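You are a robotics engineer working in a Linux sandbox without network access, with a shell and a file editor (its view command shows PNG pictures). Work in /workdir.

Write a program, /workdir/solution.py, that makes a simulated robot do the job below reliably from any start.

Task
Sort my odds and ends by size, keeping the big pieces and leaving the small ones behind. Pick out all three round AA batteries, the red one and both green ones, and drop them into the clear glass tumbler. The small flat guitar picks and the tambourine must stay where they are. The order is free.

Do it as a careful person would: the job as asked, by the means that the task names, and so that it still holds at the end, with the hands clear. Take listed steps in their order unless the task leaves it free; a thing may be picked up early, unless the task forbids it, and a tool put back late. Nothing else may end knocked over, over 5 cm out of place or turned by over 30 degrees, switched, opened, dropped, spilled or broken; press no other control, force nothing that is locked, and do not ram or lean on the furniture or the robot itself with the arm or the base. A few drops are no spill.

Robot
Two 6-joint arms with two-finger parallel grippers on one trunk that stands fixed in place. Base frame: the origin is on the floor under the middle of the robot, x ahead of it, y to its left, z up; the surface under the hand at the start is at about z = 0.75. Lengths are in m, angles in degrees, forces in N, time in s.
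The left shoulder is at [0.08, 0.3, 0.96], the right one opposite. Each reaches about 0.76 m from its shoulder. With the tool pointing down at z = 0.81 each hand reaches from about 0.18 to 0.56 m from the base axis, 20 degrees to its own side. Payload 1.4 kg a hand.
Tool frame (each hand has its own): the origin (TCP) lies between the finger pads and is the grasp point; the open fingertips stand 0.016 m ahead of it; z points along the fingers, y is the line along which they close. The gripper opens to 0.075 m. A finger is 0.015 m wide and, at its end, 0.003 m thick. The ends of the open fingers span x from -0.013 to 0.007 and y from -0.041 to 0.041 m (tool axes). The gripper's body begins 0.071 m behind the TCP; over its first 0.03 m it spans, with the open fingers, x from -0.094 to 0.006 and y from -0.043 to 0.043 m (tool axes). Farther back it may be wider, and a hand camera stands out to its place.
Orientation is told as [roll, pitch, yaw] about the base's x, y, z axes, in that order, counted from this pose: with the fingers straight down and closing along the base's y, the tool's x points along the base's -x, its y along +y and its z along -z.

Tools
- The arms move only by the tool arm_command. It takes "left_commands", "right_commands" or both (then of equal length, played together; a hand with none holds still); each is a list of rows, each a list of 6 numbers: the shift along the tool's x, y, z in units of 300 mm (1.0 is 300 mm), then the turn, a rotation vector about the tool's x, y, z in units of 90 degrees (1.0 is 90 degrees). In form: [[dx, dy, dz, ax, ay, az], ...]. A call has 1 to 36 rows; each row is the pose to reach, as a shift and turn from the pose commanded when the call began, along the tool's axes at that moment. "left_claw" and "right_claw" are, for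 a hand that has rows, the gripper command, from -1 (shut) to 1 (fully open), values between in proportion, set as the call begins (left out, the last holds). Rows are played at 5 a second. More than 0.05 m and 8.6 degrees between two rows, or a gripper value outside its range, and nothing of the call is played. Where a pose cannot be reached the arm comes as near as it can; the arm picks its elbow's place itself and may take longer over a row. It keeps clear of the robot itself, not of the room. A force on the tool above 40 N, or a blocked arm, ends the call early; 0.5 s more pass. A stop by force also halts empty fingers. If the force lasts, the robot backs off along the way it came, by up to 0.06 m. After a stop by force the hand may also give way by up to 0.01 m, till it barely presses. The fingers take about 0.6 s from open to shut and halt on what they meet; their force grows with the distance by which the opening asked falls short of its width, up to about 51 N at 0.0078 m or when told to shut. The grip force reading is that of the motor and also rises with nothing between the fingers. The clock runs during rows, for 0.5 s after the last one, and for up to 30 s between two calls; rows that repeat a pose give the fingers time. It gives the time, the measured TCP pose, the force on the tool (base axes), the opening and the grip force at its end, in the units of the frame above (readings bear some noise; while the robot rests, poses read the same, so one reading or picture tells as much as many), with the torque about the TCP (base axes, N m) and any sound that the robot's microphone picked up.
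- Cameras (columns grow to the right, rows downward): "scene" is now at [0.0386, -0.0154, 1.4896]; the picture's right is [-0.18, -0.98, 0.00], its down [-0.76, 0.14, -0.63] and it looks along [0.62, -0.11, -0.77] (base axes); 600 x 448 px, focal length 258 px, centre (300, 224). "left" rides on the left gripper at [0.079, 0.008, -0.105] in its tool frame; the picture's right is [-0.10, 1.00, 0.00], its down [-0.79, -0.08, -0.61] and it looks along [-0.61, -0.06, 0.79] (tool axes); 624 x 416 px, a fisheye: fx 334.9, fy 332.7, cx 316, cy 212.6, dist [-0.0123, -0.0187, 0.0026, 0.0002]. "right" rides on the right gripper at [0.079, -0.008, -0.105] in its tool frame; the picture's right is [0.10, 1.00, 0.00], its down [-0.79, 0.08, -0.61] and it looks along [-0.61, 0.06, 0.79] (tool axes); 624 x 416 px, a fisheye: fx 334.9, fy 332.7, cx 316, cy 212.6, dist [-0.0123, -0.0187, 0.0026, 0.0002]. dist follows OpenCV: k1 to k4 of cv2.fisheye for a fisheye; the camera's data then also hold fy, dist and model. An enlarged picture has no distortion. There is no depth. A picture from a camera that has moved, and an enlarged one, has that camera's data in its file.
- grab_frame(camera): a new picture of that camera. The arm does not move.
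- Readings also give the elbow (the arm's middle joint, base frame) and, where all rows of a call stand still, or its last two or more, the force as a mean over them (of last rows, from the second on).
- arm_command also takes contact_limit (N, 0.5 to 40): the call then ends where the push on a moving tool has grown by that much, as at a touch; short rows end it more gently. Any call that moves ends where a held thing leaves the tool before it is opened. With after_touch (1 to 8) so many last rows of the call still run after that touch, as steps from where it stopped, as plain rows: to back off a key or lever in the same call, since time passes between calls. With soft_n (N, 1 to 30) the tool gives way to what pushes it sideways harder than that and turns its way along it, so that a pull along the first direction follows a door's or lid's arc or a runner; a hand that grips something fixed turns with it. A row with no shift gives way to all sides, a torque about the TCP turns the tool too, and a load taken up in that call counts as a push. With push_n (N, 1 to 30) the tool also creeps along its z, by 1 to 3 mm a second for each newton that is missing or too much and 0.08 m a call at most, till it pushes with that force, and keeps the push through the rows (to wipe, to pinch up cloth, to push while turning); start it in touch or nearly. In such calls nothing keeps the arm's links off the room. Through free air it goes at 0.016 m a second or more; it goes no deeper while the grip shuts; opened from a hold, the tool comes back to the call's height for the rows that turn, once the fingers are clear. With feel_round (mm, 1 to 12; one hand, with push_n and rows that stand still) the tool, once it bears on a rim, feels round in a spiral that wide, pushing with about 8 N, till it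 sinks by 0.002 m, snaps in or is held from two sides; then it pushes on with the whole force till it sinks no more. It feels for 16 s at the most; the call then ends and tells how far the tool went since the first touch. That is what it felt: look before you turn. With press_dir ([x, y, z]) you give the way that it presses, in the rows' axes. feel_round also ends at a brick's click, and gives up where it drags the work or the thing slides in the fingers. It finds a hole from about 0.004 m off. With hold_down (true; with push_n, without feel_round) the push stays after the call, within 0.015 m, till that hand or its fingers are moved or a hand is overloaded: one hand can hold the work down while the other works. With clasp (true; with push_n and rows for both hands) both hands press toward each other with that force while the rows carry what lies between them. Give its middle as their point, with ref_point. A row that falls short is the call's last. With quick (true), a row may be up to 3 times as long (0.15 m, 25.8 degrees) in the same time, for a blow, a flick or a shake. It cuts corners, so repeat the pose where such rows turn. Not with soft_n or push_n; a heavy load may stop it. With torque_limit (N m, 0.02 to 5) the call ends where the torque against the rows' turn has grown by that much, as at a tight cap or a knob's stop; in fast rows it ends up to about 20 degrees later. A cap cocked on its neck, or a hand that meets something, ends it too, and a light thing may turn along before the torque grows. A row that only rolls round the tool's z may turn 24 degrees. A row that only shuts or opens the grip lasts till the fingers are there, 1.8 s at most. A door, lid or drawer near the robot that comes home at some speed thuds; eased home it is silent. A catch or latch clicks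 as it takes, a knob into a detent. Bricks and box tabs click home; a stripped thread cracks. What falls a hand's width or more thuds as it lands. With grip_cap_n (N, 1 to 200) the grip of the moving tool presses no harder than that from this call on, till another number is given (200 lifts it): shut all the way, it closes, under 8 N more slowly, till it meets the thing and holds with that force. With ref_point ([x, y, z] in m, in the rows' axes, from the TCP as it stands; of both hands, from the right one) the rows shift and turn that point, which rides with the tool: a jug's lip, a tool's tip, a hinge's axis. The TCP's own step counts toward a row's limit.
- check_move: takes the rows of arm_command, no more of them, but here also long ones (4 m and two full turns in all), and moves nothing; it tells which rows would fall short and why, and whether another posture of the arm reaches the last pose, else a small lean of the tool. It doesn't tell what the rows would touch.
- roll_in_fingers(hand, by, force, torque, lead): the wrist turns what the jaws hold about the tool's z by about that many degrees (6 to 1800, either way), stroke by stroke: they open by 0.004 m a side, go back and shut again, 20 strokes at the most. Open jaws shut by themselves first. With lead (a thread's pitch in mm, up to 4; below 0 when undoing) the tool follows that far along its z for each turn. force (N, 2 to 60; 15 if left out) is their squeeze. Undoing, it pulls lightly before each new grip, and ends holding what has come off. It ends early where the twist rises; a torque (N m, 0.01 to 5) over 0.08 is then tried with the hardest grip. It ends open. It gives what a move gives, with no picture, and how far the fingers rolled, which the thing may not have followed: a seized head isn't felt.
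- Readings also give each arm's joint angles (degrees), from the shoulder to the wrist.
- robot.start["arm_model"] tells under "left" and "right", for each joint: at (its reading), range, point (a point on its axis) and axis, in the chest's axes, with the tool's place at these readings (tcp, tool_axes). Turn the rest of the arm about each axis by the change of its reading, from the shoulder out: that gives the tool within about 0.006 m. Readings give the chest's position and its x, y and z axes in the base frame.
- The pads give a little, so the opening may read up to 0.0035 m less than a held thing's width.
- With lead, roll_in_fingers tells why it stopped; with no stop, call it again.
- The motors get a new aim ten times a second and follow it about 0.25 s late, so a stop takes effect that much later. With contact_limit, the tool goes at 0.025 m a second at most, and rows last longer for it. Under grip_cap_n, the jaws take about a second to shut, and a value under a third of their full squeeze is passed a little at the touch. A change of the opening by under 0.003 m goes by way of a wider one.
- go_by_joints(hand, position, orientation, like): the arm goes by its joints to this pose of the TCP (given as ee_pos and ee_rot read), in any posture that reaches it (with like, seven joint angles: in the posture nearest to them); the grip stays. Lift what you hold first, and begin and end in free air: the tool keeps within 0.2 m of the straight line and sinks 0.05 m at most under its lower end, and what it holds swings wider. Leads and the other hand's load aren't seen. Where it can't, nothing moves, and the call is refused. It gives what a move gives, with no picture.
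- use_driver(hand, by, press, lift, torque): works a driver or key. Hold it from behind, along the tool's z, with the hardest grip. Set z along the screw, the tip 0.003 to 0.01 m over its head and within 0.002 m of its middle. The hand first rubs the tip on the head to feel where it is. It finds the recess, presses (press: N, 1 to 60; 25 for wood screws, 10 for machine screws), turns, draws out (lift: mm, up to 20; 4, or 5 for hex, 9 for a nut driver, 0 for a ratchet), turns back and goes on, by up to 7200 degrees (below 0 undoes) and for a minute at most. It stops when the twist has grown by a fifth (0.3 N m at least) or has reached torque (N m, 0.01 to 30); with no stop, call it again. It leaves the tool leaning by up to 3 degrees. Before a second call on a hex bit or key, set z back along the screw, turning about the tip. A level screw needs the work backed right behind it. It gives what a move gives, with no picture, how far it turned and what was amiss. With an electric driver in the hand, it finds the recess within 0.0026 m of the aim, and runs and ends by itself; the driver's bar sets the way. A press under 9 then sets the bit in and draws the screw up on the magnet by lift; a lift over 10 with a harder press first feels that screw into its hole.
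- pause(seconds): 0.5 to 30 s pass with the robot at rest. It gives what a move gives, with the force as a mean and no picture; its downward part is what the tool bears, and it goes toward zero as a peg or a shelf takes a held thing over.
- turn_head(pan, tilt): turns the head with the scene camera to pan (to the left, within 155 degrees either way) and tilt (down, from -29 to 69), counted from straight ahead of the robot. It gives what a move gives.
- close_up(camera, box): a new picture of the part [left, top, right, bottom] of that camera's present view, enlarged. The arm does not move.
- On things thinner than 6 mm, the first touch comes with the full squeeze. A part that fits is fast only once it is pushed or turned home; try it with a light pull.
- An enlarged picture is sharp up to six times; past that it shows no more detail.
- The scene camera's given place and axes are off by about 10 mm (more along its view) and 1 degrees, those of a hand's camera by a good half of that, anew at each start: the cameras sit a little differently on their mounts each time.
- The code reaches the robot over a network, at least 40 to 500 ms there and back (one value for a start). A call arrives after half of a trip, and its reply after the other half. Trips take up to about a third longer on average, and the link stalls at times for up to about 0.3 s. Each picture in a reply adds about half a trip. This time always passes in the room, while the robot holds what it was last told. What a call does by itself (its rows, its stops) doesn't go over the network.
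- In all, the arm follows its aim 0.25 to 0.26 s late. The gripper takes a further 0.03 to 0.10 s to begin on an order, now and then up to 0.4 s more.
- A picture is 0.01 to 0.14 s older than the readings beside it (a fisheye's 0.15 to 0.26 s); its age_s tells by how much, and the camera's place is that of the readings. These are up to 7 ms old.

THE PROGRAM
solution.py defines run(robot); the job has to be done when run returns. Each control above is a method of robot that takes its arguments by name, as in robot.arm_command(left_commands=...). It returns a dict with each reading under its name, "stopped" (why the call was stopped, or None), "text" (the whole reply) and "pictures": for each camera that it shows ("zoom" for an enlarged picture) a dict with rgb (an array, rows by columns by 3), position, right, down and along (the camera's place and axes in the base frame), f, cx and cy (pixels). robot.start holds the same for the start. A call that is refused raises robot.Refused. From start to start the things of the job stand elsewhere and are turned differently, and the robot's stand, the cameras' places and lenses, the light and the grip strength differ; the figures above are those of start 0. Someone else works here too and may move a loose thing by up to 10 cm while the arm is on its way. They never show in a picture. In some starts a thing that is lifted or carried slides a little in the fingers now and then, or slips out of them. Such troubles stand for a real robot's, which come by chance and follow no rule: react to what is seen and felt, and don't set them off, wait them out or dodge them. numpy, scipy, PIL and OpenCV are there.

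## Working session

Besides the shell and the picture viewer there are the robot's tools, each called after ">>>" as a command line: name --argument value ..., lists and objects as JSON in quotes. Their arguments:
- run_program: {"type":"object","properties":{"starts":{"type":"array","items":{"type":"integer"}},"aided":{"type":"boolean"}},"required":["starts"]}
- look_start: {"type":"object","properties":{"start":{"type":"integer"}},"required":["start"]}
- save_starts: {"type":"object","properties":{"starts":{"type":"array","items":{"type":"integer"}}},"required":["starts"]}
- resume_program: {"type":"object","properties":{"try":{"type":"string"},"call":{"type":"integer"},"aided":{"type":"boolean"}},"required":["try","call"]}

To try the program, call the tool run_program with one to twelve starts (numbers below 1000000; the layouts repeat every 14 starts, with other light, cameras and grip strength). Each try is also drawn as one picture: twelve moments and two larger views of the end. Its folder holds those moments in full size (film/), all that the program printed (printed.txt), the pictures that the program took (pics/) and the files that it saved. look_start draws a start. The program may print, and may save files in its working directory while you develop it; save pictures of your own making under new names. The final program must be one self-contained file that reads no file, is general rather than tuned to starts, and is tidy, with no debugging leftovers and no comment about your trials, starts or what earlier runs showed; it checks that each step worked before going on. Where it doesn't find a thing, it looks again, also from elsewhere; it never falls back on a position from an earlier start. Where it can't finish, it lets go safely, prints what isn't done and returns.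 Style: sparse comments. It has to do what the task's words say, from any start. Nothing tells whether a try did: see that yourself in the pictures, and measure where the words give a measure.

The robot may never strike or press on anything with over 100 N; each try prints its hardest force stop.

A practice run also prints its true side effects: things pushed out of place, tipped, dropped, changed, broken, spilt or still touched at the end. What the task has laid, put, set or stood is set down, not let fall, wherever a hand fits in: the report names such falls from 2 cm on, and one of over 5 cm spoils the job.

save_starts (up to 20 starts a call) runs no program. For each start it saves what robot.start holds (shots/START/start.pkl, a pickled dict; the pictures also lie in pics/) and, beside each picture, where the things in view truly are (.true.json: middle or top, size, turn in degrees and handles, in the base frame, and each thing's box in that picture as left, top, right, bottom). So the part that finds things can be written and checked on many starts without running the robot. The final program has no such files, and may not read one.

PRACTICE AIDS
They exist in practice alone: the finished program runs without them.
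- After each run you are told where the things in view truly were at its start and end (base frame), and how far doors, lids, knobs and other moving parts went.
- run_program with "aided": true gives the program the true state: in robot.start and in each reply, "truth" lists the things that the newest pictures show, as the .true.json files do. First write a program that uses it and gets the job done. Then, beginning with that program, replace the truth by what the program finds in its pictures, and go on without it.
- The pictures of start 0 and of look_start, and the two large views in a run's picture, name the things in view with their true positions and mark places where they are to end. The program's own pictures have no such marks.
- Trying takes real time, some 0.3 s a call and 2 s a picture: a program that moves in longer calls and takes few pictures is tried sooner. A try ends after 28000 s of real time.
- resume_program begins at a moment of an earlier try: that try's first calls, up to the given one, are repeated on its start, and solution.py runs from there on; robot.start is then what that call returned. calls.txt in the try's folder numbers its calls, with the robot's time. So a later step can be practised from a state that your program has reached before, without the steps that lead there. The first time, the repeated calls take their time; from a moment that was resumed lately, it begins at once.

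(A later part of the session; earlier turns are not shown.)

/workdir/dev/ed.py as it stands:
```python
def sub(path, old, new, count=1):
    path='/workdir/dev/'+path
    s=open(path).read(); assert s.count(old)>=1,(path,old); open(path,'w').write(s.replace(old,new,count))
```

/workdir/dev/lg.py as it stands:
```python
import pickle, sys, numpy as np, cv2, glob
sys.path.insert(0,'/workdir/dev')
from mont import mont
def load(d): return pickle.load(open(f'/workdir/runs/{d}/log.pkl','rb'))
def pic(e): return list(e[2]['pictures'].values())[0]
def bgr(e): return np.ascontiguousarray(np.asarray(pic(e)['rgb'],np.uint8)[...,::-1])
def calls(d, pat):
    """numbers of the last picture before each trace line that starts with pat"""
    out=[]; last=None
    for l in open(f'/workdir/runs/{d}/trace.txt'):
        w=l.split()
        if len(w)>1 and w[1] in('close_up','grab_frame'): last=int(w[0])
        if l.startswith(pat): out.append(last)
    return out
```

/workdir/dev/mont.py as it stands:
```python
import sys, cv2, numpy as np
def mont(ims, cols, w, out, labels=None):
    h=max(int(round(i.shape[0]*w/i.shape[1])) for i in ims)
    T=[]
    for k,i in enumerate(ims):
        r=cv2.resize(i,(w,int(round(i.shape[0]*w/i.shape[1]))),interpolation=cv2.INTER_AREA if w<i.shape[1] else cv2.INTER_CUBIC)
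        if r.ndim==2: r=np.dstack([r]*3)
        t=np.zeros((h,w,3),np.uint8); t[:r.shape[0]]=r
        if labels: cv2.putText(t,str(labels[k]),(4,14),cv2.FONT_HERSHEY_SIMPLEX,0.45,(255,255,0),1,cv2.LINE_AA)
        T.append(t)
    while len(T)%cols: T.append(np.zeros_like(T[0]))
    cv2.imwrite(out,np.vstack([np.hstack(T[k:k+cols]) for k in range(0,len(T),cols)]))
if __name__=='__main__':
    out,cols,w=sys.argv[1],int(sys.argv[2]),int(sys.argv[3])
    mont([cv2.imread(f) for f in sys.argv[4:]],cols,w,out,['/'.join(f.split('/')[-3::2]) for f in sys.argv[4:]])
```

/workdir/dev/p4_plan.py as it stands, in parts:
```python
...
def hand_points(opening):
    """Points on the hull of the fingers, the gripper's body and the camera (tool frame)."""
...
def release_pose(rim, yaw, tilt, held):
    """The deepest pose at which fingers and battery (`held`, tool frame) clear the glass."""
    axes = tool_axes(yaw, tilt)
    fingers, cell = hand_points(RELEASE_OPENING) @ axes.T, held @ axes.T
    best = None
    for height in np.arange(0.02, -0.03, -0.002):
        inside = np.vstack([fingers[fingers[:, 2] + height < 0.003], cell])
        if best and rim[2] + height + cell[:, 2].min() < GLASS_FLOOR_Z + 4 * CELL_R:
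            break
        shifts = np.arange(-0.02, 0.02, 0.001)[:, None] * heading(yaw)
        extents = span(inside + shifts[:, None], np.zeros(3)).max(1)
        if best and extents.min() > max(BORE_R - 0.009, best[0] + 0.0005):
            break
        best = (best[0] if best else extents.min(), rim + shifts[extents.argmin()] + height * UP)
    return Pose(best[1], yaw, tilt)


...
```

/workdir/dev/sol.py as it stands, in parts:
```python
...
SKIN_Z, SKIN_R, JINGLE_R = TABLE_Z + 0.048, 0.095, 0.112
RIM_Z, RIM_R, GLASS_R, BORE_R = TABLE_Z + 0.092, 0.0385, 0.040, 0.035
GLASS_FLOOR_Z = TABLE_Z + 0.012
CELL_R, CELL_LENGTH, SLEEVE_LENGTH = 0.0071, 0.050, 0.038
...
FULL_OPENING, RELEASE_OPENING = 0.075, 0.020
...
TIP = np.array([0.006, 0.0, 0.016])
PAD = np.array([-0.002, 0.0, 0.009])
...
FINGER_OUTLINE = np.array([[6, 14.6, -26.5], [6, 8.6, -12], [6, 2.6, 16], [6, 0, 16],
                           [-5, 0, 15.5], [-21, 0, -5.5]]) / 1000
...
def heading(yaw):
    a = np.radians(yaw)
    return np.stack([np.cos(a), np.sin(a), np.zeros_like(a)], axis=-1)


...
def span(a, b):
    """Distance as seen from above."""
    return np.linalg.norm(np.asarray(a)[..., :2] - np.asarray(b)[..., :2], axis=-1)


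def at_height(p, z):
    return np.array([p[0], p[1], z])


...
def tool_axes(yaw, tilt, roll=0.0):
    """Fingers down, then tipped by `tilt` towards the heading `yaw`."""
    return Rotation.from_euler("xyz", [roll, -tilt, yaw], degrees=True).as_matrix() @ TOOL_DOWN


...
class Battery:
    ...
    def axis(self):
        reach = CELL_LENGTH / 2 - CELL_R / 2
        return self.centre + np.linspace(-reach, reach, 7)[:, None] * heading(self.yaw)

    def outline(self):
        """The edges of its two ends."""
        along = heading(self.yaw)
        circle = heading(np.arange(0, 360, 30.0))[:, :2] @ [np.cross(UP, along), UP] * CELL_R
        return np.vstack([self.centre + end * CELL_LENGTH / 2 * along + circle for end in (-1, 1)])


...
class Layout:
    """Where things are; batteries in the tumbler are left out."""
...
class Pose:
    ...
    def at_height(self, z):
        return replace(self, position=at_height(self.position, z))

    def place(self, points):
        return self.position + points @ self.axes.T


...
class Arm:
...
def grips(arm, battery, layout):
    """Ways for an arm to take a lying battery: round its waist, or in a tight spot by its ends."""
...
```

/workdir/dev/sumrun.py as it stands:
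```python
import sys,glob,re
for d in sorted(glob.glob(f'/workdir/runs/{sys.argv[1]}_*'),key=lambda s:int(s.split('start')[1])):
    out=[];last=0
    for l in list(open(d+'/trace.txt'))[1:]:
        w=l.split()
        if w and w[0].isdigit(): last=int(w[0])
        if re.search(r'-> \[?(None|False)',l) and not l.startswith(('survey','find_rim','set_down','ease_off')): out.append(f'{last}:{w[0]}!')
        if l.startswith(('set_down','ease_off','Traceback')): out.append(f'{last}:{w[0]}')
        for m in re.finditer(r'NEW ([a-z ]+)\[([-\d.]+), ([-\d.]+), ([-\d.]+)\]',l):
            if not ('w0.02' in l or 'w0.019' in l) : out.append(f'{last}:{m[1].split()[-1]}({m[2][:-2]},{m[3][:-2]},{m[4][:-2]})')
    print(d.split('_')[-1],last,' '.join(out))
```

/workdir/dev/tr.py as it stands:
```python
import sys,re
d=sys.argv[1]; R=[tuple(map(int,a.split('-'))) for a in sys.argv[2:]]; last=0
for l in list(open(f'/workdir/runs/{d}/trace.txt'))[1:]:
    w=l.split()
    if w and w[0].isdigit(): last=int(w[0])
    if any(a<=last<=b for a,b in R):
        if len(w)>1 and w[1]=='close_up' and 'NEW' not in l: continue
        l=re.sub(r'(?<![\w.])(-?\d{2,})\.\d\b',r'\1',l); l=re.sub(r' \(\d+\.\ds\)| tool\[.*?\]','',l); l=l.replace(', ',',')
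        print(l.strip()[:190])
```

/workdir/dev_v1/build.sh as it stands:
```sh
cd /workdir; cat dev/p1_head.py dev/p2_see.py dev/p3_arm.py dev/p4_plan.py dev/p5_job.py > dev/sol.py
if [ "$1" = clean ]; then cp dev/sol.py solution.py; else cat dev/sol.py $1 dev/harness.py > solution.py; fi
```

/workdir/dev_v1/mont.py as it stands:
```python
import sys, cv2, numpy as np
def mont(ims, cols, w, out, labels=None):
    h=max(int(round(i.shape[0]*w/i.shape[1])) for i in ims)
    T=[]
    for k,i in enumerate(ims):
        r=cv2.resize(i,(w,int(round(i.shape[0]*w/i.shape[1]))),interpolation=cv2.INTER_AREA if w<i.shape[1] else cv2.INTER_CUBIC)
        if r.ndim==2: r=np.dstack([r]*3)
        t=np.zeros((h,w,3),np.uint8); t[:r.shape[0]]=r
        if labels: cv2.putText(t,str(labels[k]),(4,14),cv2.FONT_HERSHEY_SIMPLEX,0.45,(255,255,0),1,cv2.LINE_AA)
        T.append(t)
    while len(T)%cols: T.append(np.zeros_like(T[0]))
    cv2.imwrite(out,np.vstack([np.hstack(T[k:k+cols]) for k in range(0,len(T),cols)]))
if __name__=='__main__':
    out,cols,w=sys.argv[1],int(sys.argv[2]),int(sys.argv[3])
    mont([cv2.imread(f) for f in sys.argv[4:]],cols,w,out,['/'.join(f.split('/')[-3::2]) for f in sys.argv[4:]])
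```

View /workdir/runs/009_start105/film.png

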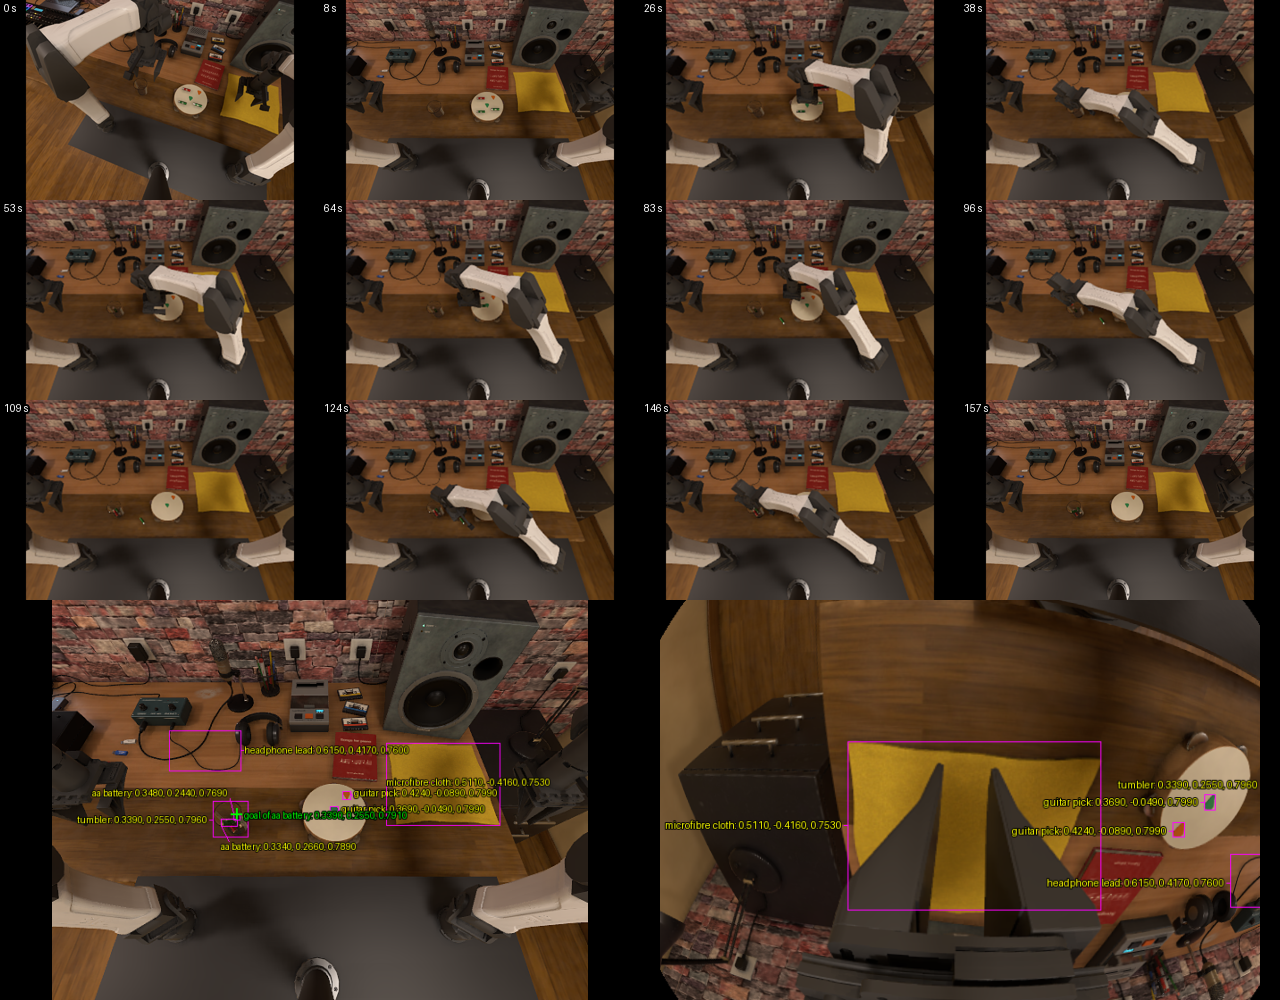

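```bash
cd /workdir && cat > /tmp/t3.py <<'EOF'
import sys; sys.path.insert(0,'/workdir/dev')
from sol import *
rim=np.array([0,0,RIM_Z])
for gt,ahead in ((0,.006),(14,.006),(28,-.002),(-10,.006),(0,-.01),(0,.012)):
  axes=tool_axes(0,gt); b=Battery('red',np.array([0,0,CELL_R]),0)
  drop=min(axes[2]@TIP,axes[2]@FINGER_OUTLINE[4])
  p=at_height(b.centre-axes@PAD,-drop)+ahead*heading(0)
  held=(b.outline()-p)@axes
  out=[]
  for t in (24,30,36,42,46,50,54):
    g=release_pose(rim,0,t,held); H=g.place(hand_points(RELEASE_OPENING)); C=g.place(held)
    near=H[span(H,rim)<0.07]; ins=near[near[:,2]<RIM_Z+.003]; far=H[span(H,rim)>=0.07]
    out.append(f"t{t}:({g.position[0]*1e3:.0f},{(g.position[2]-RIM_Z)*1e3:.0f}) f{span(ins,rim).max()*1e3 if len(ins) else 0:.0f} c{span(C,rim).max()*1e3:.0f} cam{(far[:,2].min()-RIM_Z)*1e3:.0f}")
  print(gt,ahead,' | '.join(out))
EOF
python /tmp/t3.py; python - <<'EOF'
import sys; sys.path.insert(0,'/workdir/dev')
from ed import sub
sub('p4_plan.py','''    fingers, cell = hand_points(RELEASE_OPENING) @ axes.T, held @ axes.T
    best = None
    for height in np.arange(0.02, -0.03, -0.002):
        inside = np.vstack([fingers[fingers[:, 2] + height < 0.003], cell])
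        if best and rim[2] + height + cell[:, 2].min() < GLASS_FLOOR_Z + 4 * CELL_R:
            break
''','''    hand, cell = hand_points(RELEASE_OPENING) @ axes.T, held @ axes.T
    close = span(hand, np.zeros(3)) < 2 * BORE_R
    lowest = max(-0.01 - hand[~close, 2].min(),
                 GLASS_FLOOR_Z + 4 * CELL_R - RIM_Z - cell[:, 2].min())
    best = None
    for height in np.arange(0.02, min(lowest, 0.019), -0.002):
        inside = np.vstack([hand[close & (hand[:, 2] + height < 0.003)], cell])
''')
EOF
sh dev/build.sh; echo; python /tmp/t3.py
```

```text
0 0.006 t24:(0,-6) f25 c26 cam36 | t30:(-1,-6) f24 c25 cam22 | t36:(-2,-4) f25 c24 cam10 | t42:(-3,4) f22 c23 cam4 | t46:(-4,14) f15 c23 cam5 | t50:(19,4) f38 c45 cam-15 | t54:(19,14) f33 c44 cam-14
14 0.006 t24:(0,-6) f25 c26 cam36 | t30:(-1,-6) f24 c26 cam22 | t36:(-2,-4) f25 c26 cam10 | t42:(-3,4) f22 c25 cam4 | t46:(-4,14) f15 c25 cam5 | t50:(19,4) f38 c48 cam-15 | t54:(19,14) f33 c48 cam-14
28 -0.002 t24:(-7,-2) f24 c26 cam40 | t30:(-8,-2) f25 c26 cam26 | t36:(-9,0) f26 c26 cam14 | t42:(-10,4) f26 c26 cam4 | t46:(-11,14) f17 c26 cam5 | t50:(19,4) f38 c56 cam-15 | t54:(19,14) f33 c56 cam-14
-10 0.006 t24:(-1,-6) f25 c25 cam36 | t30:(-1,-6) f24 c24 cam22 | t36:(-1,-4) f24 c24 cam10 | t42:(-3,4) f22 c22 cam4 | t46:(-4,14) f15 c20 cam5 | t50:(19,4) f38 c43 cam-15 | t54:(19,14) f33 c42 cam-14
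0 -0.01 t24:(-14,4) f27 c26 cam46 | t30:(-15,8) f24 c25 cam36 | t36:(-14,4) f26 c25 cam18 | t42:(-13,6) f25 c25 cam6 | t46:(-15,14) f19 c23 cam5 | t50:(19,4) f38 c55 cam-15 | t54:(19,14) f33 c54 cam-14
0 0.012 t24:(5,2) f26 c26 cam44 | t30:(4,0) f25 c25 cam28 | t36:(3,-2) f25 c25 cam12 | t42:(1,4) f21 c24 cam4 | t46:(1,14) f18 c23 cam5 | t50:(19,4) f38 c41 cam-15 | t54:(19,14) f33 c41 cam-14

0 0.006 t24:(0,-6) f25 c26 cam36 | t30:(-1,-6) f24 c25 cam22 | t36:(-2,-4) f25 c24 cam10 | t42:(-2,-4) f25 c24 cam-4 | t46:(-1,0) f25 c25 cam-9 | t50:(-4,10) f17 c22 cam-9 | t54:(-5,20) f0 c21 cam-8
14 0.006 t24:(0,-6) f25 c26 cam36 | t30:(-1,-6) f24 c26 cam22 | t36:(-2,-4) f25 c26 cam10 | t42:(-3,-4) f26 c25 cam-4 | t46:(-3,0) f26 c26 cam-9 | t50:(-4,10) f17 c25 cam-9 | t54:(-5,20) f0 c24 cam-8
28 -0.002 t24:(-7,-2) f24 c26 cam40 | t30:(-8,-2) f25 c26 cam26 | t36:(-9,0) f26 c26 cam14 | t42:(-10,2) f26 c26 cam2 | t46:(-10,2) f26 c27 cam-7 | t50:(-11,10) f19 c26 cam-9 | t54:(-11,20) f0 c26 cam-8
-10 0.006 t24:(-1,-6) f25 c25 cam36 | t30:(-1,-6) f24 c24 cam22 | t36:(-1,-4) f24 c24 cam10 | t42:(-1,-4) f24 c24 cam-4 | t46:(0,0) f24 c24 cam-9 | t50:(-5,10) f17 c19 cam-9 | t54:(-6,20) f0 c18 cam-8
0 -0.01 t24:(-14,4) f27 c26 cam46 | t30:(-15,8) f24 c25 cam36 | t36:(-14,4) f26 c25 cam18 | t42:(-13,6) f25 c25 cam6 | t46:(-13,6) f24 c24 cam-3 | t50:(-15,10) f22 c22 cam-9 | t54:(-14,20) f0 c21 cam-8
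0 0.012 t24:(5,2) f26 c26 cam44 | t30:(4,0) f25 c25 cam28 | t36:(3,-2) f25 c25 cam12 | t42:(1,-4) f23 c24 cam-4 | t46:(1,0) f24 c23 cam-9 | t50:(0,10) f19 c22 cam-9 | t54:(-1,20) f0 c21 cam-8
```

>>> run_program --starts '[112,113,114,115,116,117,118,119,123,133,137,124]'

```text
start 112: the program ran to its end; ended at 139 s after 82 calls; force stops 0; side effects: none; picture: runs/010_start112/film.png
truly, at the start (base frame, m): aa battery middle [0.465, -0.11, 0.805], turned -90.0 degrees; tumbler middle [0.378, 0.143, 0.796], turned 18.0 degrees; aa battery middle [0.375, -0.11, 0.805], turned -90.0 degrees; aa battery middle [0.39, -0.195, 0.805], turned -90.0 degrees; guitar pick middle [0.474, -0.189, 0.799], turned -90.0 degrees; guitar pick middle [0.419, -0.149, 0.799], turned -90.0 degrees; tambourine middle [0.425, -0.151, 0.774], turned -90.0 degrees; headphone lead middle [0.665, 0.316, 0.76]
truly, at the end (base frame, m): aa battery middle [0.368, 0.147, 0.778], turned -132.0 degrees; tumbler middle [0.378, 0.143, 0.796], turned 18.0 degrees; aa battery middle [0.384, 0.129, 0.776], turned -157.0 degrees; aa battery middle [0.384, 0.154, 0.769], turned -27.0 degrees; guitar pick middle [0.474, -0.189, 0.799], turned -90.0 degrees; guitar pick middle [0.419, -0.149, 0.799], turned -90.0 degrees; microfibre cloth middle [0.56, -0.516, 0.753], its own corners [[0.395, -0.347, 0.753], [0.393, -0.67, 0.754], [0.716, -0.678, 0.753], [0.718, -0.355, 0.755]], 100% lying open; tambourine middle [0.425, -0.151, 0.774], turned -90.0 degrees
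truly, parts that move: tape stop key slides from 0 (shut) to 4 (open) mm: -0 at the start, -0 to -0 on the way, -0 at the end; tape play key slides from 0 (shut) to 4 (open) mm: -0 at the start, -0 to -0 on the way, -0 at the end; tape rewind key slides from 0 (shut) to 4 (open) mm: -0 at the start, -0 to -0 on the way, -0 at the end; cassette lid turns from 0 (shut) to 105 (open) degrees: -0 at the start, -0 to -0 on the way, -0 at the end; right speaker power switch slides from 0 (shut) to 6 (open) mm: 6 at the start, 6 to 6 on the way, 6 at the end
All three batteries are in the tumbler.
events []

start 113: the program ran to its end; ended at 126 s after 85 calls; force stops 0; side effects: none; picture: runs/010_start113/film.png
truly, at the start (base frame, m): aa battery middle [0.465, -0.06, 0.805], turned -90.0 degrees; tumbler middle [0.398, 0.195, 0.796], turned 163.0 degrees; aa battery middle [0.375, -0.06, 0.805], turned -90.0 degrees; aa battery middle [0.39, -0.145, 0.805], turned -90.0 degrees; guitar pick middle [0.474, -0.139, 0.799], turned -90.0 degrees; guitar pick middle [0.419, -0.099, 0.799], turned -90.0 degrees; tambourine middle [0.425, -0.1, 0.774], turned -90.0 degrees
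truly, at the end (base frame, m): aa battery middle [0.4, 0.199, 0.775], turned -119.0 degrees; tumbler middle [0.398, 0.195, 0.796], turned 163.0 degrees; aa battery middle [0.387, 0.204, 0.769], turned -131.0 degrees; aa battery middle [0.412, 0.191, 0.769], turned -108.0 degrees; guitar pick middle [0.474, -0.139, 0.799], turned -90.0 degrees; guitar pick middle [0.419, -0.099, 0.799], turned -90.0 degrees; microfibre cloth middle [0.561, -0.466, 0.753], its own corners [[0.395, -0.296, 0.753], [0.393, -0.62, 0.754], [0.716, -0.628, 0.753], [0.718, -0.305, 0.755]], 100% lying open; tambourine middle [0.425, -0.1, 0.774], turned -90.0 degrees
truly, parts that move: tape stop key slides from 0 (shut) to 4 (open) mm: -0 at the start, -0 to -0 on the way, -0 at the end; tape play key slides from 0 (shut) to 4 (open) mm: -0 at the start, -0 to -0 on the way, -0 at the end; tape rewind key slides from 0 (shut) to 4 (open) mm: -0 at the start, -0 to -0 on the way, -0 at the end; cassette lid turns from 0 (shut) to 105 (open) degrees: -0 at the start, -0 to -0 on the way, -0 at the end
All three batteries are in the tumbler.
events []

start 114: the program ran to its end; ended at 110 s after 84 calls; force stops 0; side effects: none; picture: runs/010_start114/film.png
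truly, at the start (base frame, m): aa battery middle [0.465, -0.06, 0.805], turned -90.0 degrees; tumbler middle [0.413, 0.095, 0.796], turned -100.0 degrees; aa battery middle [0.375, -0.06, 0.805], turned -90.0 degrees; aa battery middle [0.39, -0.145, 0.805], turned -90.0 degrees; guitar pick middle [0.474, -0.139, 0.799], turned -90.0 degrees; guitar pick middle [0.419, -0.099, 0.799], turned -90.0 degrees; tambourine middle [0.425, -0.101, 0.774], turned -90.0 degrees
truly, at the end (base frame, m): aa battery middle [0.414, 0.092, 0.774], turned -96.0 degrees; tumbler middle [0.413, 0.095, 0.796], turned -100.0 degrees; aa battery middle [0.427, 0.096, 0.769], turned -87.0 degrees; aa battery middle [0.4, 0.099, 0.769], turned -108.0 degrees; guitar pick middle [0.475, -0.139, 0.799], turned -90.0 degrees; guitar pick middle [0.42, -0.099, 0.799], turned -90.0 degrees; microfibre cloth middle [0.56, -0.466, 0.753], its own corners [[0.395, -0.297, 0.753], [0.393, -0.62, 0.754], [0.716, -0.628, 0.753], [0.718, -0.305, 0.755]], 100% lying open; tambourine middle [0.427, -0.101, 0.774], turned -90.0 degrees
truly, parts that move: tape stop key slides from 0 (shut) to 4 (open) mm: -0 at the start, -0 to -0 on the way, -0 at the end; tape play key slides from 0 (shut) to 4 (open) mm: -0 at the start, -0 to -0 on the way, -0 at the end; tape rewind key slides from 0 (shut) to 4 (open) mm: -0 at the start, -0 to -0 on the way, -0 at the end; cassette lid turns from 0 (shut) to 105 (open) degrees: -0 at the start, -0 to -0 on the way, -0 at the end
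All three batteries are in the tumbler.
events []

start 115: the program ran to its end; ended at 122 s after 95 calls; force stops 0; side effects: none; picture: runs/010_start115/film.png
truly, at the start (base frame, m): aa battery middle [0.465, -0.06, 0.805], turned -90.0 degrees; tumbler middle [0.407, 0.094, 0.796], turned -170.0 degrees; aa battery middle [0.375, -0.06, 0.805], turned -90.0 degrees; aa battery middle [0.39, -0.145, 0.805], turned -90.0 degrees; guitar pick middle [0.474, -0.139, 0.799], turned -90.0 degrees; guitar pick middle [0.419, -0.099, 0.799], turned -90.0 degrees; tambourine middle [0.425, -0.101, 0.774], turned -90.0 degrees
truly, at the end (base frame, m): aa battery middle [0.412, 0.099, 0.777], turned -145.0 degrees; tumbler middle [0.407, 0.094, 0.796], turned -169.0 degrees; aa battery middle [0.405, 0.083, 0.769], turned 175.0 degrees; aa battery middle [0.398, 0.106, 0.776], turned -143.0 degrees; guitar pick middle [0.473, -0.139, 0.799], turned -90.0 degrees; guitar pick middle [0.418, -0.099, 0.799], turned -90.0 degrees; microfibre cloth middle [0.56, -0.466, 0.753], its own corners [[0.395, -0.297, 0.753], [0.393, -0.62, 0.754], [0.716, -0.628, 0.753], [0.718, -0.305, 0.755]], 100% lying open; tambourine middle [0.425, -0.101, 0.774], turned -90.0 degrees
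truly, parts that move: tape stop key slides from 0 (shut) to 4 (open) mm: -0 at the start, -0 to -0 on the way, -0 at the end; tape play key slides from 0 (shut) to 4 (open) mm: -0 at the start, -0 to -0 on the way, -0 at the end; tape rewind key slides from 0 (shut) to 4 (open) mm: -0 at the start, -0 to -0 on the way, -0 at the end; cassette lid turns from 0 (shut) to 105 (open) degrees: -0 at the start, -0 to -0 on the way, -0 at the end
All three batteries are in the tumbler.
events []

start 116: the program ran to its end; ended at 112 s after 83 calls; force stops 0; side effects: none; picture: runs/010_start116/film.png
truly, at the start (base frame, m): aa battery middle [0.465, -0.06, 0.805], turned -90.0 degrees; tumbler middle [0.383, 0.181, 0.796], turned -56.0 degrees; aa battery middle [0.375, -0.06, 0.805], turned -90.0 degrees; aa battery middle [0.39, -0.145, 0.805], turned -90.0 degrees; guitar pick middle [0.474, -0.139, 0.799], turned -90.0 degrees; guitar pick middle [0.419, -0.099, 0.799], turned -90.0 degrees; tambourine middle [0.425, -0.101, 0.774], turned -90.0 degrees
truly, at the end (base frame, m): aa battery middle [0.384, 0.185, 0.773], turned -99.0 degrees; tumbler middle [0.383, 0.181, 0.796], turned -56.0 degrees; aa battery middle [0.37, 0.184, 0.769], turned -101.0 degrees; aa battery middle [0.397, 0.18, 0.769], turned -96.0 degrees; guitar pick middle [0.473, -0.139, 0.799], turned -90.0 degrees; guitar pick middle [0.418, -0.099, 0.799], turned -90.0 degrees; microfibre cloth middle [0.56, -0.466, 0.753], its own corners [[0.395, -0.297, 0.753], [0.393, -0.62, 0.754], [0.716, -0.628, 0.753], [0.718, -0.305, 0.755]], 100% lying open; tambourine middle [0.425, -0.101, 0.774], turned -90.0 degrees
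truly, parts that move: tape stop key slides from 0 (shut) to 4 (open) mm: -0 at the start, -0 to -0 on the way, -0 at the end; tape play key slides from 0 (shut) to 4 (open) mm: -0 at the start, -0 to -0 on the way, -0 at the end; tape rewind key slides from 0 (shut) to 4 (open) mm: -0 at the start, -0 to -0 on the way, -0 at the end; cassette lid turns from 0 (shut) to 105 (open) degrees: -0 at the start, -0 to -0 on the way, -0 at the end
All three batteries are in the tumbler.
events []

start 117: the program ran to its end; ended at 164 s after 93 calls; force stops 0; side effects: none; picture: runs/010_start117/film.png
truly, at the start (base frame, m): aa battery middle [0.465, -0.11, 0.805], turned -90.0 degrees; tumbler middle [0.437, 0.104, 0.796], turned 47.0 degrees; aa battery middle [0.375, -0.11, 0.805], turned -90.0 degrees; aa battery middle [0.39, -0.195, 0.805], turned -90.0 degrees; guitar pick middle [0.474, -0.189, 0.799], turned -90.0 degrees; guitar pick middle [0.419, -0.149, 0.799], turned -90.0 degrees; tambourine middle [0.425, -0.15, 0.774], turned -90.0 degrees; headphone lead middle [0.665, 0.317, 0.76]
truly, at the end (base frame, m): aa battery middle [0.441, 0.109, 0.774], turned -123.0 degrees; tumbler middle [0.437, 0.104, 0.796], turned 47.0 degrees; aa battery middle [0.447, 0.095, 0.769], turned -131.0 degrees; aa battery middle [0.425, 0.11, 0.769], turned -114.0 degrees; guitar pick middle [0.474, -0.189, 0.799], turned -90.0 degrees; guitar pick middle [0.419, -0.149, 0.799], turned -90.0 degrees; tambourine middle [0.425, -0.15, 0.774], turned -90.0 degrees; microfibre cloth middle [0.561, -0.516, 0.753], its own corners [[0.395, -0.346, 0.753], [0.393, -0.67, 0.754], [0.716, -0.678, 0.753], [0.718, -0.355, 0.755]], 100%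 lying open
truly, parts that move: tape stop key slides from 0 (shut) to 4 (open) mm: -0 at the start, -0 to -0 on the way, -0 at the end; tape play key slides from 0 (shut) to 4 (open) mm: -0 at the start, -0 to -0 on the way, -0 at the end; tape rewind key slides from 0 (shut) to 4 (open) mm: -0 at the start, -0 to -0 on the way, -0 at the end; cassette lid turns from 0 (shut) to 105 (open) degrees: -0 at the start, -0 to -0 on the way, -0 at the end
All three batteries are in the tumbler.
events []

start 118: the program ran to its end; ended at 120 s after 86 calls; force stops 0; side effects: none; picture: runs/010_start118/film.png
truly, at the start (base frame, m): aa battery middle [0.465, -0.01, 0.805], turned -90.0 degrees; tumbler middle [0.414, 0.184, 0.796], turned -150.0 degrees; aa battery middle [0.375, -0.01, 0.805], turned -90.0 degrees; aa battery middle [0.39, -0.095, 0.805], turned -90.0 degrees; guitar pick middle [0.474, -0.089, 0.799], turned -90.0 degrees; guitar pick middle [0.419, -0.049, 0.799], turned -90.0 degrees; microfibre cloth middle [0.561, -0.416, 0.753], its own corners [[0.395, -0.246, 0.753], [0.393, -0.57, 0.754], [0.716, -0.578, 0.753], [0.718, -0.255, 0.755]], 100% lying open; tambourine middle [0.425, -0.05, 0.774], turned -90.0 degrees; song book middle [0.665, -0.135, 0.757], turned -95.0 degrees
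truly, at the end (base frame, m): aa battery middle [0.412, 0.18, 0.776], turned -122.0 degrees; tumbler middle [0.414, 0.184, 0.796], turned -150.0 degrees; aa battery middle [0.427, 0.177, 0.775], turned -119.0 degrees; aa battery middle [0.41, 0.198, 0.769], turned -162.0 degrees; guitar pick middle [0.475, -0.089, 0.799], turned -90.0 degrees; guitar pick middle [0.42, -0.049, 0.799], turned -90.0 degrees; microfibre cloth middle [0.561, -0.416, 0.753], its own corners [[0.395, -0.246, 0.753], [0.393, -0.57, 0.754], [0.716, -0.578, 0.753], [0.718, -0.255, 0.755]], 100% lying open
truly, parts that move: tape stop key slides from 0 (shut) to 4 (open) mm: -0 at the start, -0 to -0 on the way, -0 at the end; tape play key slides from 0 (shut) to 4 (open) mm: -0 at the start, -0 to -0 on the way, -0 at the end; tape rewind key slides from 0 (shut) to 4 (open) mm: -0 at the start, -0 to -0 on the way, -0 at the end; cassette lid turns from 0 (shut) to 105 (open) degrees: -0 at the start, -0 to -0 on the way, -0 at the end
All three batteries are in the tumbler.
events []

start 119: the program ran to its end; ended at 169 s after 95 calls; force stops 0; side effects: none; picture: runs/010_start119/film.png
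truly, at the start (base frame, m): aa battery middle [0.415, -0.01, 0.805], turned -90.0 degrees; tumbler middle [0.34, 0.253, 0.796], turned 101.0 degrees; aa battery middle [0.325, -0.01, 0.805], turned -90.0 degrees; aa battery middle [0.34, -0.095, 0.805], turned -90.0 degrees; guitar pick middle [0.424, -0.089, 0.799], turned -90.0 degrees; guitar pick middle [0.369, -0.049, 0.799], turned -90.0 degrees; microfibre cloth middle [0.511, -0.416, 0.753], its own corners [[0.345, -0.246, 0.753], [0.343, -0.57, 0.754], [0.666, -0.578, 0.753], [0.668, -0.255, 0.755]], 100% lying open; tambourine middle [0.375, -0.05, 0.774], turned -90.0 degrees; song book middle [0.615, -0.135, 0.757], turned -95.0 degrees; right speaker power switch middle [0.803, -0.258, 1.024], slid to 0.006 (shut 0.0, open 0.006); cassette middle [0.778, -0.145, 0.755], turned -86.0 degrees; right speaker volume knob middle [0.806, -0.255, 1.068], turned to 135.0 degrees (shut 0.0, open 270.0)
truly, at the end (base frame, m): aa battery middle [0.341, 0.255, 0.775], turned -131.0 degrees; tumbler middle [0.34, 0.253, 0.796], turned 101.0 degrees; aa battery middle [0.328, 0.26, 0.769], turned -119.0 degrees; aa battery middle [0.348, 0.242, 0.769], turned -143.0 degrees; guitar pick middle [0.424, -0.089, 0.799], turned -90.0 degrees; guitar pick middle [0.369, -0.049, 0.799], turned -90.0 degrees; microfibre cloth middle [0.511, -0.416, 0.753], its own corners [[0.345, -0.246, 0.753], [0.343, -0.57, 0.754], [0.666, -0.578, 0.753], [0.668, -0.255, 0.755]], 100% lying open; headphone lead middle [0.615, 0.417, 0.76]
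truly, parts that move: right speaker power switch slides from 0 (shut) to 6 (open) mm: 6 at the start, 6 to 6 on the way, 6 at the end; right speaker volume knob turns from 0 (shut) to 270 (open) degrees: 135 at the start, 135 to 135 on the way, 135 at the end; tape stop key slides from 0 (shut) to 4 (open) mm: -0 at the start, -0 to -0 on the way, -0 at the end; tape play key slides from 0 (shut) to 4 (open) mm: -0 at the start, -0 to -0 on the way, -0 at the end; tape rewind key slides from 0 (shut) to 4 (open) mm: -0 at the start, -0 to -0 on the way, -0 at the end; cassette lid turns from 0 (shut) to 105 (open) degrees: -0 at the start, -0 to -0 on the way, -0 at the end
All three batteries are in the tumbler.
events []

start 123: the program ran to its end; ended at 131 s after 102 calls; force stops 0; side effects: none; picture: runs/010_start123/film.png
truly, at the start (base frame, m): aa battery middle [0.465, -0.06, 0.805], turned -90.0 degrees; tumbler middle [0.395, 0.24, 0.796], turned 149.0 degrees; aa battery middle [0.375, -0.06, 0.805], turned -90.0 degrees; aa battery middle [0.39, -0.145, 0.805], turned -90.0 degrees; guitar pick middle [0.474, -0.139, 0.799], turned -90.0 degrees; guitar pick middle [0.419, -0.099, 0.799], turned -90.0 degrees; tambourine middle [0.425, -0.1, 0.774], turned -90.0 degrees; microfibre cloth middle [0.561, -0.466, 0.753], its own corners [[0.395, -0.296, 0.753], [0.393, -0.62, 0.754], [0.716, -0.628, 0.753], [0.718, -0.305, 0.755]], 100% lying open; headphone lead middle [0.665, 0.367, 0.76]; song book middle [0.665, -0.185, 0.757], turned -95.0 degrees; headphones middle [0.78, 0.17, 0.783], turned -90.0 degrees; microphone lead middle [0.772, 0.442, 0.762]
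truly, at the end (base frame, m): aa battery middle [0.398, 0.246, 0.77], turned -121.0 degrees; tumbler middle [0.395, 0.24, 0.796], turned 149.0 degrees; aa battery middle [0.383, 0.247, 0.769], turned -120.0 degrees; aa battery middle [0.407, 0.232, 0.769], turned -122.0 degrees; guitar pick middle [0.474, -0.139, 0.799], turned -90.0 degrees; guitar pick middle [0.419, -0.099, 0.799], turned -90.0 degrees; microfibre cloth middle [0.561, -0.466, 0.753], its own corners [[0.395, -0.296, 0.753], [0.393, -0.62, 0.754], [0.716, -0.628, 0.753], [0.718, -0.305, 0.755]], 100% lying open
truly, parts that move: tape stop key slides from 0 (shut) to 4 (open) mm: -0 at the start, -0 to -0 on the way, -0 at the end; tape play key slides from 0 (shut) to 4 (open) mm: -0 at the start, -0 to -0 on the way, -0 at the end; tape rewind key slides from 0 (shut) to 4 (open) mm: -0 at the start, -0 to -0 on the way, -0 at the end; cassette lid turns from 0 (shut) to 105 (open) degrees: -0 at the start, -0 to -0 on the way, -0 at the end
All three batteries are in the tumbler.
events []

start 133: the program ran to its end; ended at 128 s after 85 calls; force stops 0; side effects: none; picture: runs/010_start133/film.png
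truly, at the start (base frame, m): aa battery middle [0.415, -0.01, 0.805], turned -90.0 degrees; tumbler middle [0.34, 0.253, 0.796], turned 101.0 degrees; aa battery middle [0.325, -0.01, 0.805], turned -90.0 degrees; aa battery middle [0.34, -0.095, 0.805], turned -90.0 degrees; guitar pick middle [0.424, -0.089, 0.799], turned -90.0 degrees; guitar pick middle [0.369, -0.049, 0.799], turned -90.0 degrees; microfibre cloth middle [0.511, -0.416, 0.753], its own corners [[0.345, -0.246, 0.753], [0.343, -0.57, 0.754], [0.666, -0.578, 0.753], [0.668, -0.255, 0.755]], 100% lying open; tambourine middle [0.375, -0.05, 0.774], turned -90.0 degrees; song book middle [0.615, -0.135, 0.757], turned -95.0 degrees; right speaker power switch middle [0.803, -0.258, 1.024], slid to 0.006 (shut 0.0, open 0.006); cassette middle [0.778, -0.145, 0.755], turned -86.0 degrees; right speaker volume knob middle [0.806, -0.255, 1.068], turned to 135.0 degrees (shut 0.0, open 270.0)
truly, at the end (base frame, m): aa battery middle [0.343, 0.259, 0.773], turned -123.0 degrees; tumbler middle [0.34, 0.253, 0.796], turned 101.0 degrees; aa battery middle [0.327, 0.259, 0.769], turned -117.0 degrees; aa battery middle [0.35, 0.245, 0.769], turned -130.0 degrees; guitar pick middle [0.424, -0.089, 0.799], turned -90.0 degrees; guitar pick middle [0.369, -0.049, 0.799], turned -90.0 degrees; microfibre cloth middle [0.511, -0.416, 0.753], its own corners [[0.345, -0.246, 0.753], [0.343, -0.57, 0.754], [0.666, -0.578, 0.753], [0.668, -0.255, 0.755]], 100% lying open; headphone lead middle [0.615, 0.417, 0.76]
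truly, parts that move: right speaker power switch slides from 0 (shut) to 6 (open) mm: 6 at the start, 6 to 6 on the way, 6 at the end; right speaker volume knob turns from 0 (shut) to 270 (open) degrees: 135 at the start, 135 to 135 on the way, 135 at the end; tape stop key slides from 0 (shut) to 4 (open) mm: -0 at the start, -0 to -0 on the way, -0 at the end; tape play key slides from 0 (shut) to 4 (open) mm: -0 at the start, -0 to -0 on the way, -0 at the end; tape rewind key slides from 0 (shut) to 4 (open) mm: -0 at the start, -0 to -0 on the way, -0 at the end; cassette lid turns from 0 (shut) to 105 (open) degrees: -0 at the start, -0 to -0 on the way, -0 at the end
All three batteries are in the tumbler.
events []

start 137: the program ran to its end; ended at 157 s after 101 calls; force stops 0; side effects: none; picture: runs/010_start137/film.png
truly, at the start (base frame, m): aa battery middle [0.465, -0.06, 0.805], turned -90.0 degrees; tumbler middle [0.395, 0.24, 0.796], turned 149.0 degrees; aa battery middle [0.375, -0.06, 0.805], turned -90.0 degrees; aa battery middle [0.39, -0.145, 0.805], turned -90.0 degrees; guitar pick middle [0.474, -0.139, 0.799], turned -90.0 degrees; guitar pick middle [0.419, -0.099, 0.799], turned -90.0 degrees; tambourine middle [0.425, -0.1, 0.774], turned -90.0 degrees; microfibre cloth middle [0.561, -0.466, 0.753], its own corners [[0.395, -0.296, 0.753], [0.393, -0.62, 0.754], [0.716, -0.628, 0.753], [0.718, -0.305, 0.755]], 100% lying open; headphone lead middle [0.665, 0.367, 0.76]; song book middle [0.665, -0.185, 0.757], turned -95.0 degrees; headphones middle [0.78, 0.17, 0.783], turned -90.0 degrees; microphone lead middle [0.772, 0.442, 0.762]
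truly, at the end (base frame, m): aa battery middle [0.396, 0.243, 0.772], turned -116.0 degrees; tumbler middle [0.395, 0.241, 0.796], turned 149.0 degrees; aa battery middle [0.383, 0.246, 0.769], turned -116.0 degrees; aa battery middle [0.408, 0.235, 0.769], turned -116.0 degrees; guitar pick middle [0.474, -0.139, 0.799], turned -90.0 degrees; guitar pick middle [0.419, -0.099, 0.799], turned -90.0 degrees; microfibre cloth middle [0.561, -0.466, 0.753], its own corners [[0.395, -0.296, 0.753], [0.393, -0.62, 0.754], [0.716, -0.628, 0.753], [0.718, -0.305, 0.755]], 100% lying open
truly, parts that move: tape stop key slides from 0 (shut) to 4 (open) mm: -0 at the start, -0 to -0 on the way, -0 at the end; tape play key slides from 0 (shut) to 4 (open) mm: -0 at the start, -0 to -0 on the way, -0 at the end; tape rewind key slides from 0 (shut) to 4 (open) mm: -0 at the start, -0 to -0 on the way, -0 at the end; cassette lid turns from 0 (shut) to 105 (open) degrees: -0 at the start, -0 to -0 on the way, -0 at the end
All three batteries are in the tumbler.
events []

start 124: the program ran to its end; ended at 123 s after 95 calls; force stops 0; side effects: none; picture: runs/010_start124/film.png
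truly, at the start (base frame, m): aa battery middle [0.515, -0.06, 0.805], turned -90.0 degrees; tumbler middle [0.452, 0.152, 0.796], turned 64.0 degrees; aa battery middle [0.425, -0.06, 0.805], turned -90.0 degrees; aa battery middle [0.44, -0.145, 0.805], turned -90.0 degrees; guitar pick middle [0.524, -0.139, 0.799], turned -90.0 degrees; guitar pick middle [0.469, -0.099, 0.799], turned -90.0 degrees; tambourine middle [0.475, -0.101, 0.774], turned -90.0 degrees
truly, at the end (base frame, m): aa battery middle [0.451, 0.147, 0.777], turned -112.0 degrees; tumbler middle [0.452, 0.152, 0.796], turned 64.0 degrees; aa battery middle [0.449, 0.164, 0.769], turned -160.0 degrees; aa battery middle [0.466, 0.147, 0.776], turned -111.0 degrees; guitar pick middle [0.524, -0.139, 0.799], turned -90.0 degrees; guitar pick middle [0.469, -0.099, 0.799], turned -90.0 degrees; microfibre cloth middle [0.61, -0.466, 0.753], its own corners [[0.445, -0.297, 0.753], [0.443, -0.62, 0.754], [0.766, -0.629, 0.753], [0.768, -0.305, 0.755]], 100% lying open
truly, parts that move: tape stop key slides from 0 (shut) to 4 (open) mm: -0 at the start, -0 to -0 on the way, -0 at the end; tape play key slides from 0 (shut) to 4 (open) mm: -0 at the start, -0 to -0 on the way, -0 at the end; tape rewind key slides from 0 (shut) to 4 (open) mm: -0 at the start, -0 to -0 on the way, -0 at the end; cassette lid turns from 0 (shut) to 105 (open) degrees: -0 at the start, -0 to -0 on the way, -0 at the end
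All three batteries are in the tumbler.
events []
```

```bash
cd /workdir; python dev/sumrun.py 010; python - <<'EOF'
import glob,re,numpy as np
sh=[]; 
for d in sorted(glob.glob('/workdir/runs/009_*')+glob.glob('/workdir/runs/010_*')):
    T=open(d+'/trace.txt').read()
    s=[float(x) for x in re.findall(r'Rim\(([\d.]+)',T)]
    print(d[-3:], 'rim min',min(s), 'adds',T.count('add ->'), 'picks',''.join(re.findall(r'picks (\d)\) \(',T)), [tuple(map(int,m)) for m in re.findall(r"'red': (\d+), 'green': (\d+)",T)])
EOF
```

```text
start112 82 
start113 85 
start114 84 
start115 95 13:follow! 13:pick_up!
start116 83 
start117 93 13:follow! 13:pick_up!
start118 86 
start119 95 39:follow! 39:pick_up!
start123 102 15:follow! 15:pick_up!
start124 95 13:follow! 13:pick_up!
start133 85 
start137 101 15:follow! 15:pick_up!
100 rim min 0.68 adds 4 picks 2222 [(0, 0), (0, 224), (0, 282), (275, 224)]
101 rim min 0.61 adds 5 picks 22222 [(0, 0), (0, 0), (0, 222), (0, 550), (407, 456)]
102 rim min 0.58 adds 4 picks 2222 [(0, 0), (0, 292), (0, 151), (221, 111)]
103 rim min 0.59 adds 4 picks 2222 [(0, 0), (408, 0), (322, 397), (136, 558)]
104 rim min 0.59 adds 5 picks 22222 [(0, 0), (0, 276), (0, 271), (0, 587), (497, 349)]
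105 rim min 0.68 adds 5 picks 22222 [(0, 0), (0, 123), (0, 123), (483, 337), (302, 628)]
106 rim min 0.64 adds 4 picks 2222 [(0, 0), (0, 325), (0, 560), (335, 463)]
107 rim min 0.52 adds 5 picks 22222 [(0, 0), (0, 0), (0, 131), (0, 231), (302, 262)]
108 rim min 0.47 adds 4 picks 2222 [(0, 0), (0, 239), (0, 546), (378, 242)]
109 rim min 0.66 adds 4 picks 2222 [(0, 0), (0, 411), (0, 813), (528, 656)]
110 rim min 0.58 adds 5 picks 22222 [(0, 0), (0, 247), (0, 532), (0, 532), (376, 147)]
111 rim min 0.6 adds 4 picks 2222 [(0, 0), (170, 0), (403, 169), (299, 284)]
112 rim min 0.59 adds 4 picks 2222 [(0, 0), (0, 308), (0, 465), (563, 461)]
113 rim min 0.68 adds 4 picks 2222 [(0, 0), (0, 206), (0, 434), (367, 374)]
114 rim min 0.57 adds 4 picks 2222 [(0, 0), (0, 0), (0, 538), (274, 336)]
115 rim min 0.64 adds 5 picks 22222 [(0, 0), (0, 0), (0, 270), (0, 575), (240, 445)]
116 rim min 0.62 adds 4 picks 2222 [(0, 0), (0, 148), (0, 544), (359, 582)]
117 rim min 0.65 adds 5 picks 22222 [(0, 0), (0, 0), (0, 397), (0, 695), (266, 589)]
118 rim min 0.62 adds 4 picks 2222 [(0, 0), (0, 94), (0, 391), (327, 237)]
119 rim min 0.73 adds 5 picks 22222 [(0, 0), (0, 163), (0, 162), (0, 368), (298, 296)]
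123 rim min 0.61 adds 5 picks 22222 [(0, 0), (0, 0), (0, 297), (0, 440), (318, 500)]
124 rim min 0.67 adds 5 picks 22222 [(0, 0), (0, 0), (0, 338), (0, 556), (335, 377)]
133 rim min 0.73 adds 4 picks 2222 [(0, 0), (0, 225), (0, 493), (372, 516)]
137 rim min 0.66 adds 5 picks 22222 [(0, 0), (0, 0), (0, 139), (0, 317), (316, 280)]
```

```bash
cd /workdir && cat > /tmp/t4.py <<'EOF'
import sys; sys.path.insert(0,'/workdir/dev')
from sol import *
from lg import load
L=load('008_start6')
class R: start=L[0][2]
arms=[Arm(R,'right'),Arm(R,'left')]
GL=[(378,143),(398,195),(413,95),(407,94),(383,181),(437,104),(414,184),(340,253),(324,199),(368,144),(454,112),(395,240),(452,152),(393,167)]
TB=[(425,-150),(425,-100),(425,-100),(425,-100),(425,-100),(425,-150),(425,-50),(375,-50),(425,-50),(375,-150),(425,-50),(425,-100),(475,-100),(375,-100)]
rng=np.random.default_rng(0); C=[]
while len(C)<250:
    k=rng.integers(14); g=np.r_[GL[k],842]/1e3; t=np.r_[TB[k],798]/1e3
    p=t+(g-t)*rng.uniform(.4,.9)+np.r_[rng.normal(0,.06,2),0]; p[2]=.7571
    b=Battery('red',p,rng.uniform(-90,90))
    if span(b.axis(),g).min()<GLASS_R+CELL_R or span(b.axis(),t).min()<SKIN_R+CELL_R+.003: continue
    lay=Layout(tambourine=t,glass=g,batteries=[b])
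    C.append(min(x.cost for a in arms for x in grips(a,b,lay)))
C=np.array(C); print({m:round(float((C<m).mean()),2) for m in (5,10,14,17,20,25,30)})
EOF
python /tmp/t4.py; python dev/tr.py 008_start6 74-86 | cut -c1-120; sed -n 1,3p runs/008_start6/calls.txt | cut -c1-100; sed -n 78,84p runs/008_start6/calls.txt | cut -c1-100
```

```text
add -> Layout(t[406,-50,798] g[394,179,842] [r[411,101,757]@68 g[206,257,757]@26] picks 2)
survey -> [g[206,257,757]@26 Grip(left [211,260,766]y26t-10 o0.034 c1.06)]
80 100 l [193,254,902] [0.2,9.9,25] Fz-0.2 w0.075
find_camera_shift -> [8.5,-1.4,-7.9]
size_up -> [g[214,266,757]@27 Layout(t[413,-41,798] g[402,188,842] [r[415,115,757]@71 g[214,266,757]@27] picks 0)]
82 103 l [221,267,803] [-0.3,10,26] Fz2.0 w0.0339
follow -> g[218,266,757]@27
84 105 l [225,267,768] [-0.3,10,26] Fz4.2 w0.0344
85 105 l [225,267,768] [-0.3,9.9,26] Fz8.2 w0.034
touch_down -> True
follow -> g[219,265,757]@27
1 0.8 s arm_command
2 2.7 s arm_command
3 3.5 s go_by_joints
78 95.8 s close_up
79 95.9 s close_up
80 100.1 s arm_command
81 100.2 s close_up
82 103.3 s arm_command
83 103.4 s close_up
84 105.1 s arm_commandTraceback (most recent call last):
  File "/tmp/t4.py", line 16, in <module>
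    C.append(min(x.cost for a in arms for x in grips(a,b,lay)))
             ~~~^^^^^^^^^^^^^^^^^^^^^^^^^^^^^^^^^^^^^^^^^^^^^^
ValueError: min() iterable argument is empty
```

```bash
cd /workdir && sed -i 's/C.append(min(x.cost for a in arms for x in grips(a,b,lay)))/C.append(min((x.cost for a in arms for x in grips(a,b,lay)),default=99))/' /tmp/t4.py && python /tmp/t4.py; python dev/tr.py 008_start6 60-70 | cut -c1-120;  python dev/tr.py 008_start6 100-112 | cut -c1-120
```

```text
{5: 0.6, 10: 0.77, 14: 0.84, 17: 0.88, 20: 0.93, 25: 0.96, 30: 0.97}
60 78 r [468,-2.6,816] [-0.6,-14,92] Fz4.3 w0.0338
touch_down -> True
follow -> r[468,-7.1,805]@-88
62 81 r [468,-2.8,816] [-0.5,-14,91] Fz2.8 w0.0131 HELD[467,-10,805] h[0.797,0.814]
pick_up -> Load(Grip(right [467,-3.7,815]y92t14 o0.034 c1.00) arr[6.6,0.0,8.6])
63 83 r [466,-3.8,906] [-0.4,-14,91] Fz-1.6 w0.0133 HELD[465,-11,895] h[0.886,0.904]
64 84 r [422,94,909] [0.7,-29,69] Fz0.3 w0.0133 HELD[422,89,896] h[0.881,0.911]
INJECT drop
65 86 r [423,93,908] [0.8,-29,69] Fz0.3 w0.0245 NEW aa battery[427,104,757]@-112  ['heard: thud']
66 88 r [423,93,908] [0.8,-29,69] Fz-0.6 w0.0002
deliver -> False
67 92 r [247,-448,996] [0.7,-1.2,-0.3] Fz-3.2 w0.0002
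68 93 r [249,-449,999] [0.2,-0.4,-0.1] Fz-1.8 w0.0002
add -> Layout(t[406,-50,798] g[394,179,842] [r[411,101,757]@68] picks 2)
100 127 l [249,449,1000] [-0.1,-0.4,-0.1] Fz-0.4 w0.02
add -> Layout(t[406,-50,798] g[394,179,842] [r[411,101,757]@67] picks 2)
colours_in_glass -> {'red': 0,'green': 592}
add -> Layout(t[406,-50,798] g[394,179,842] [r[411,101,757]@67] picks 2)
112 132 r [259,-358,969] [0.4,0.3,0.4] Fz1.5 w0.0751
```

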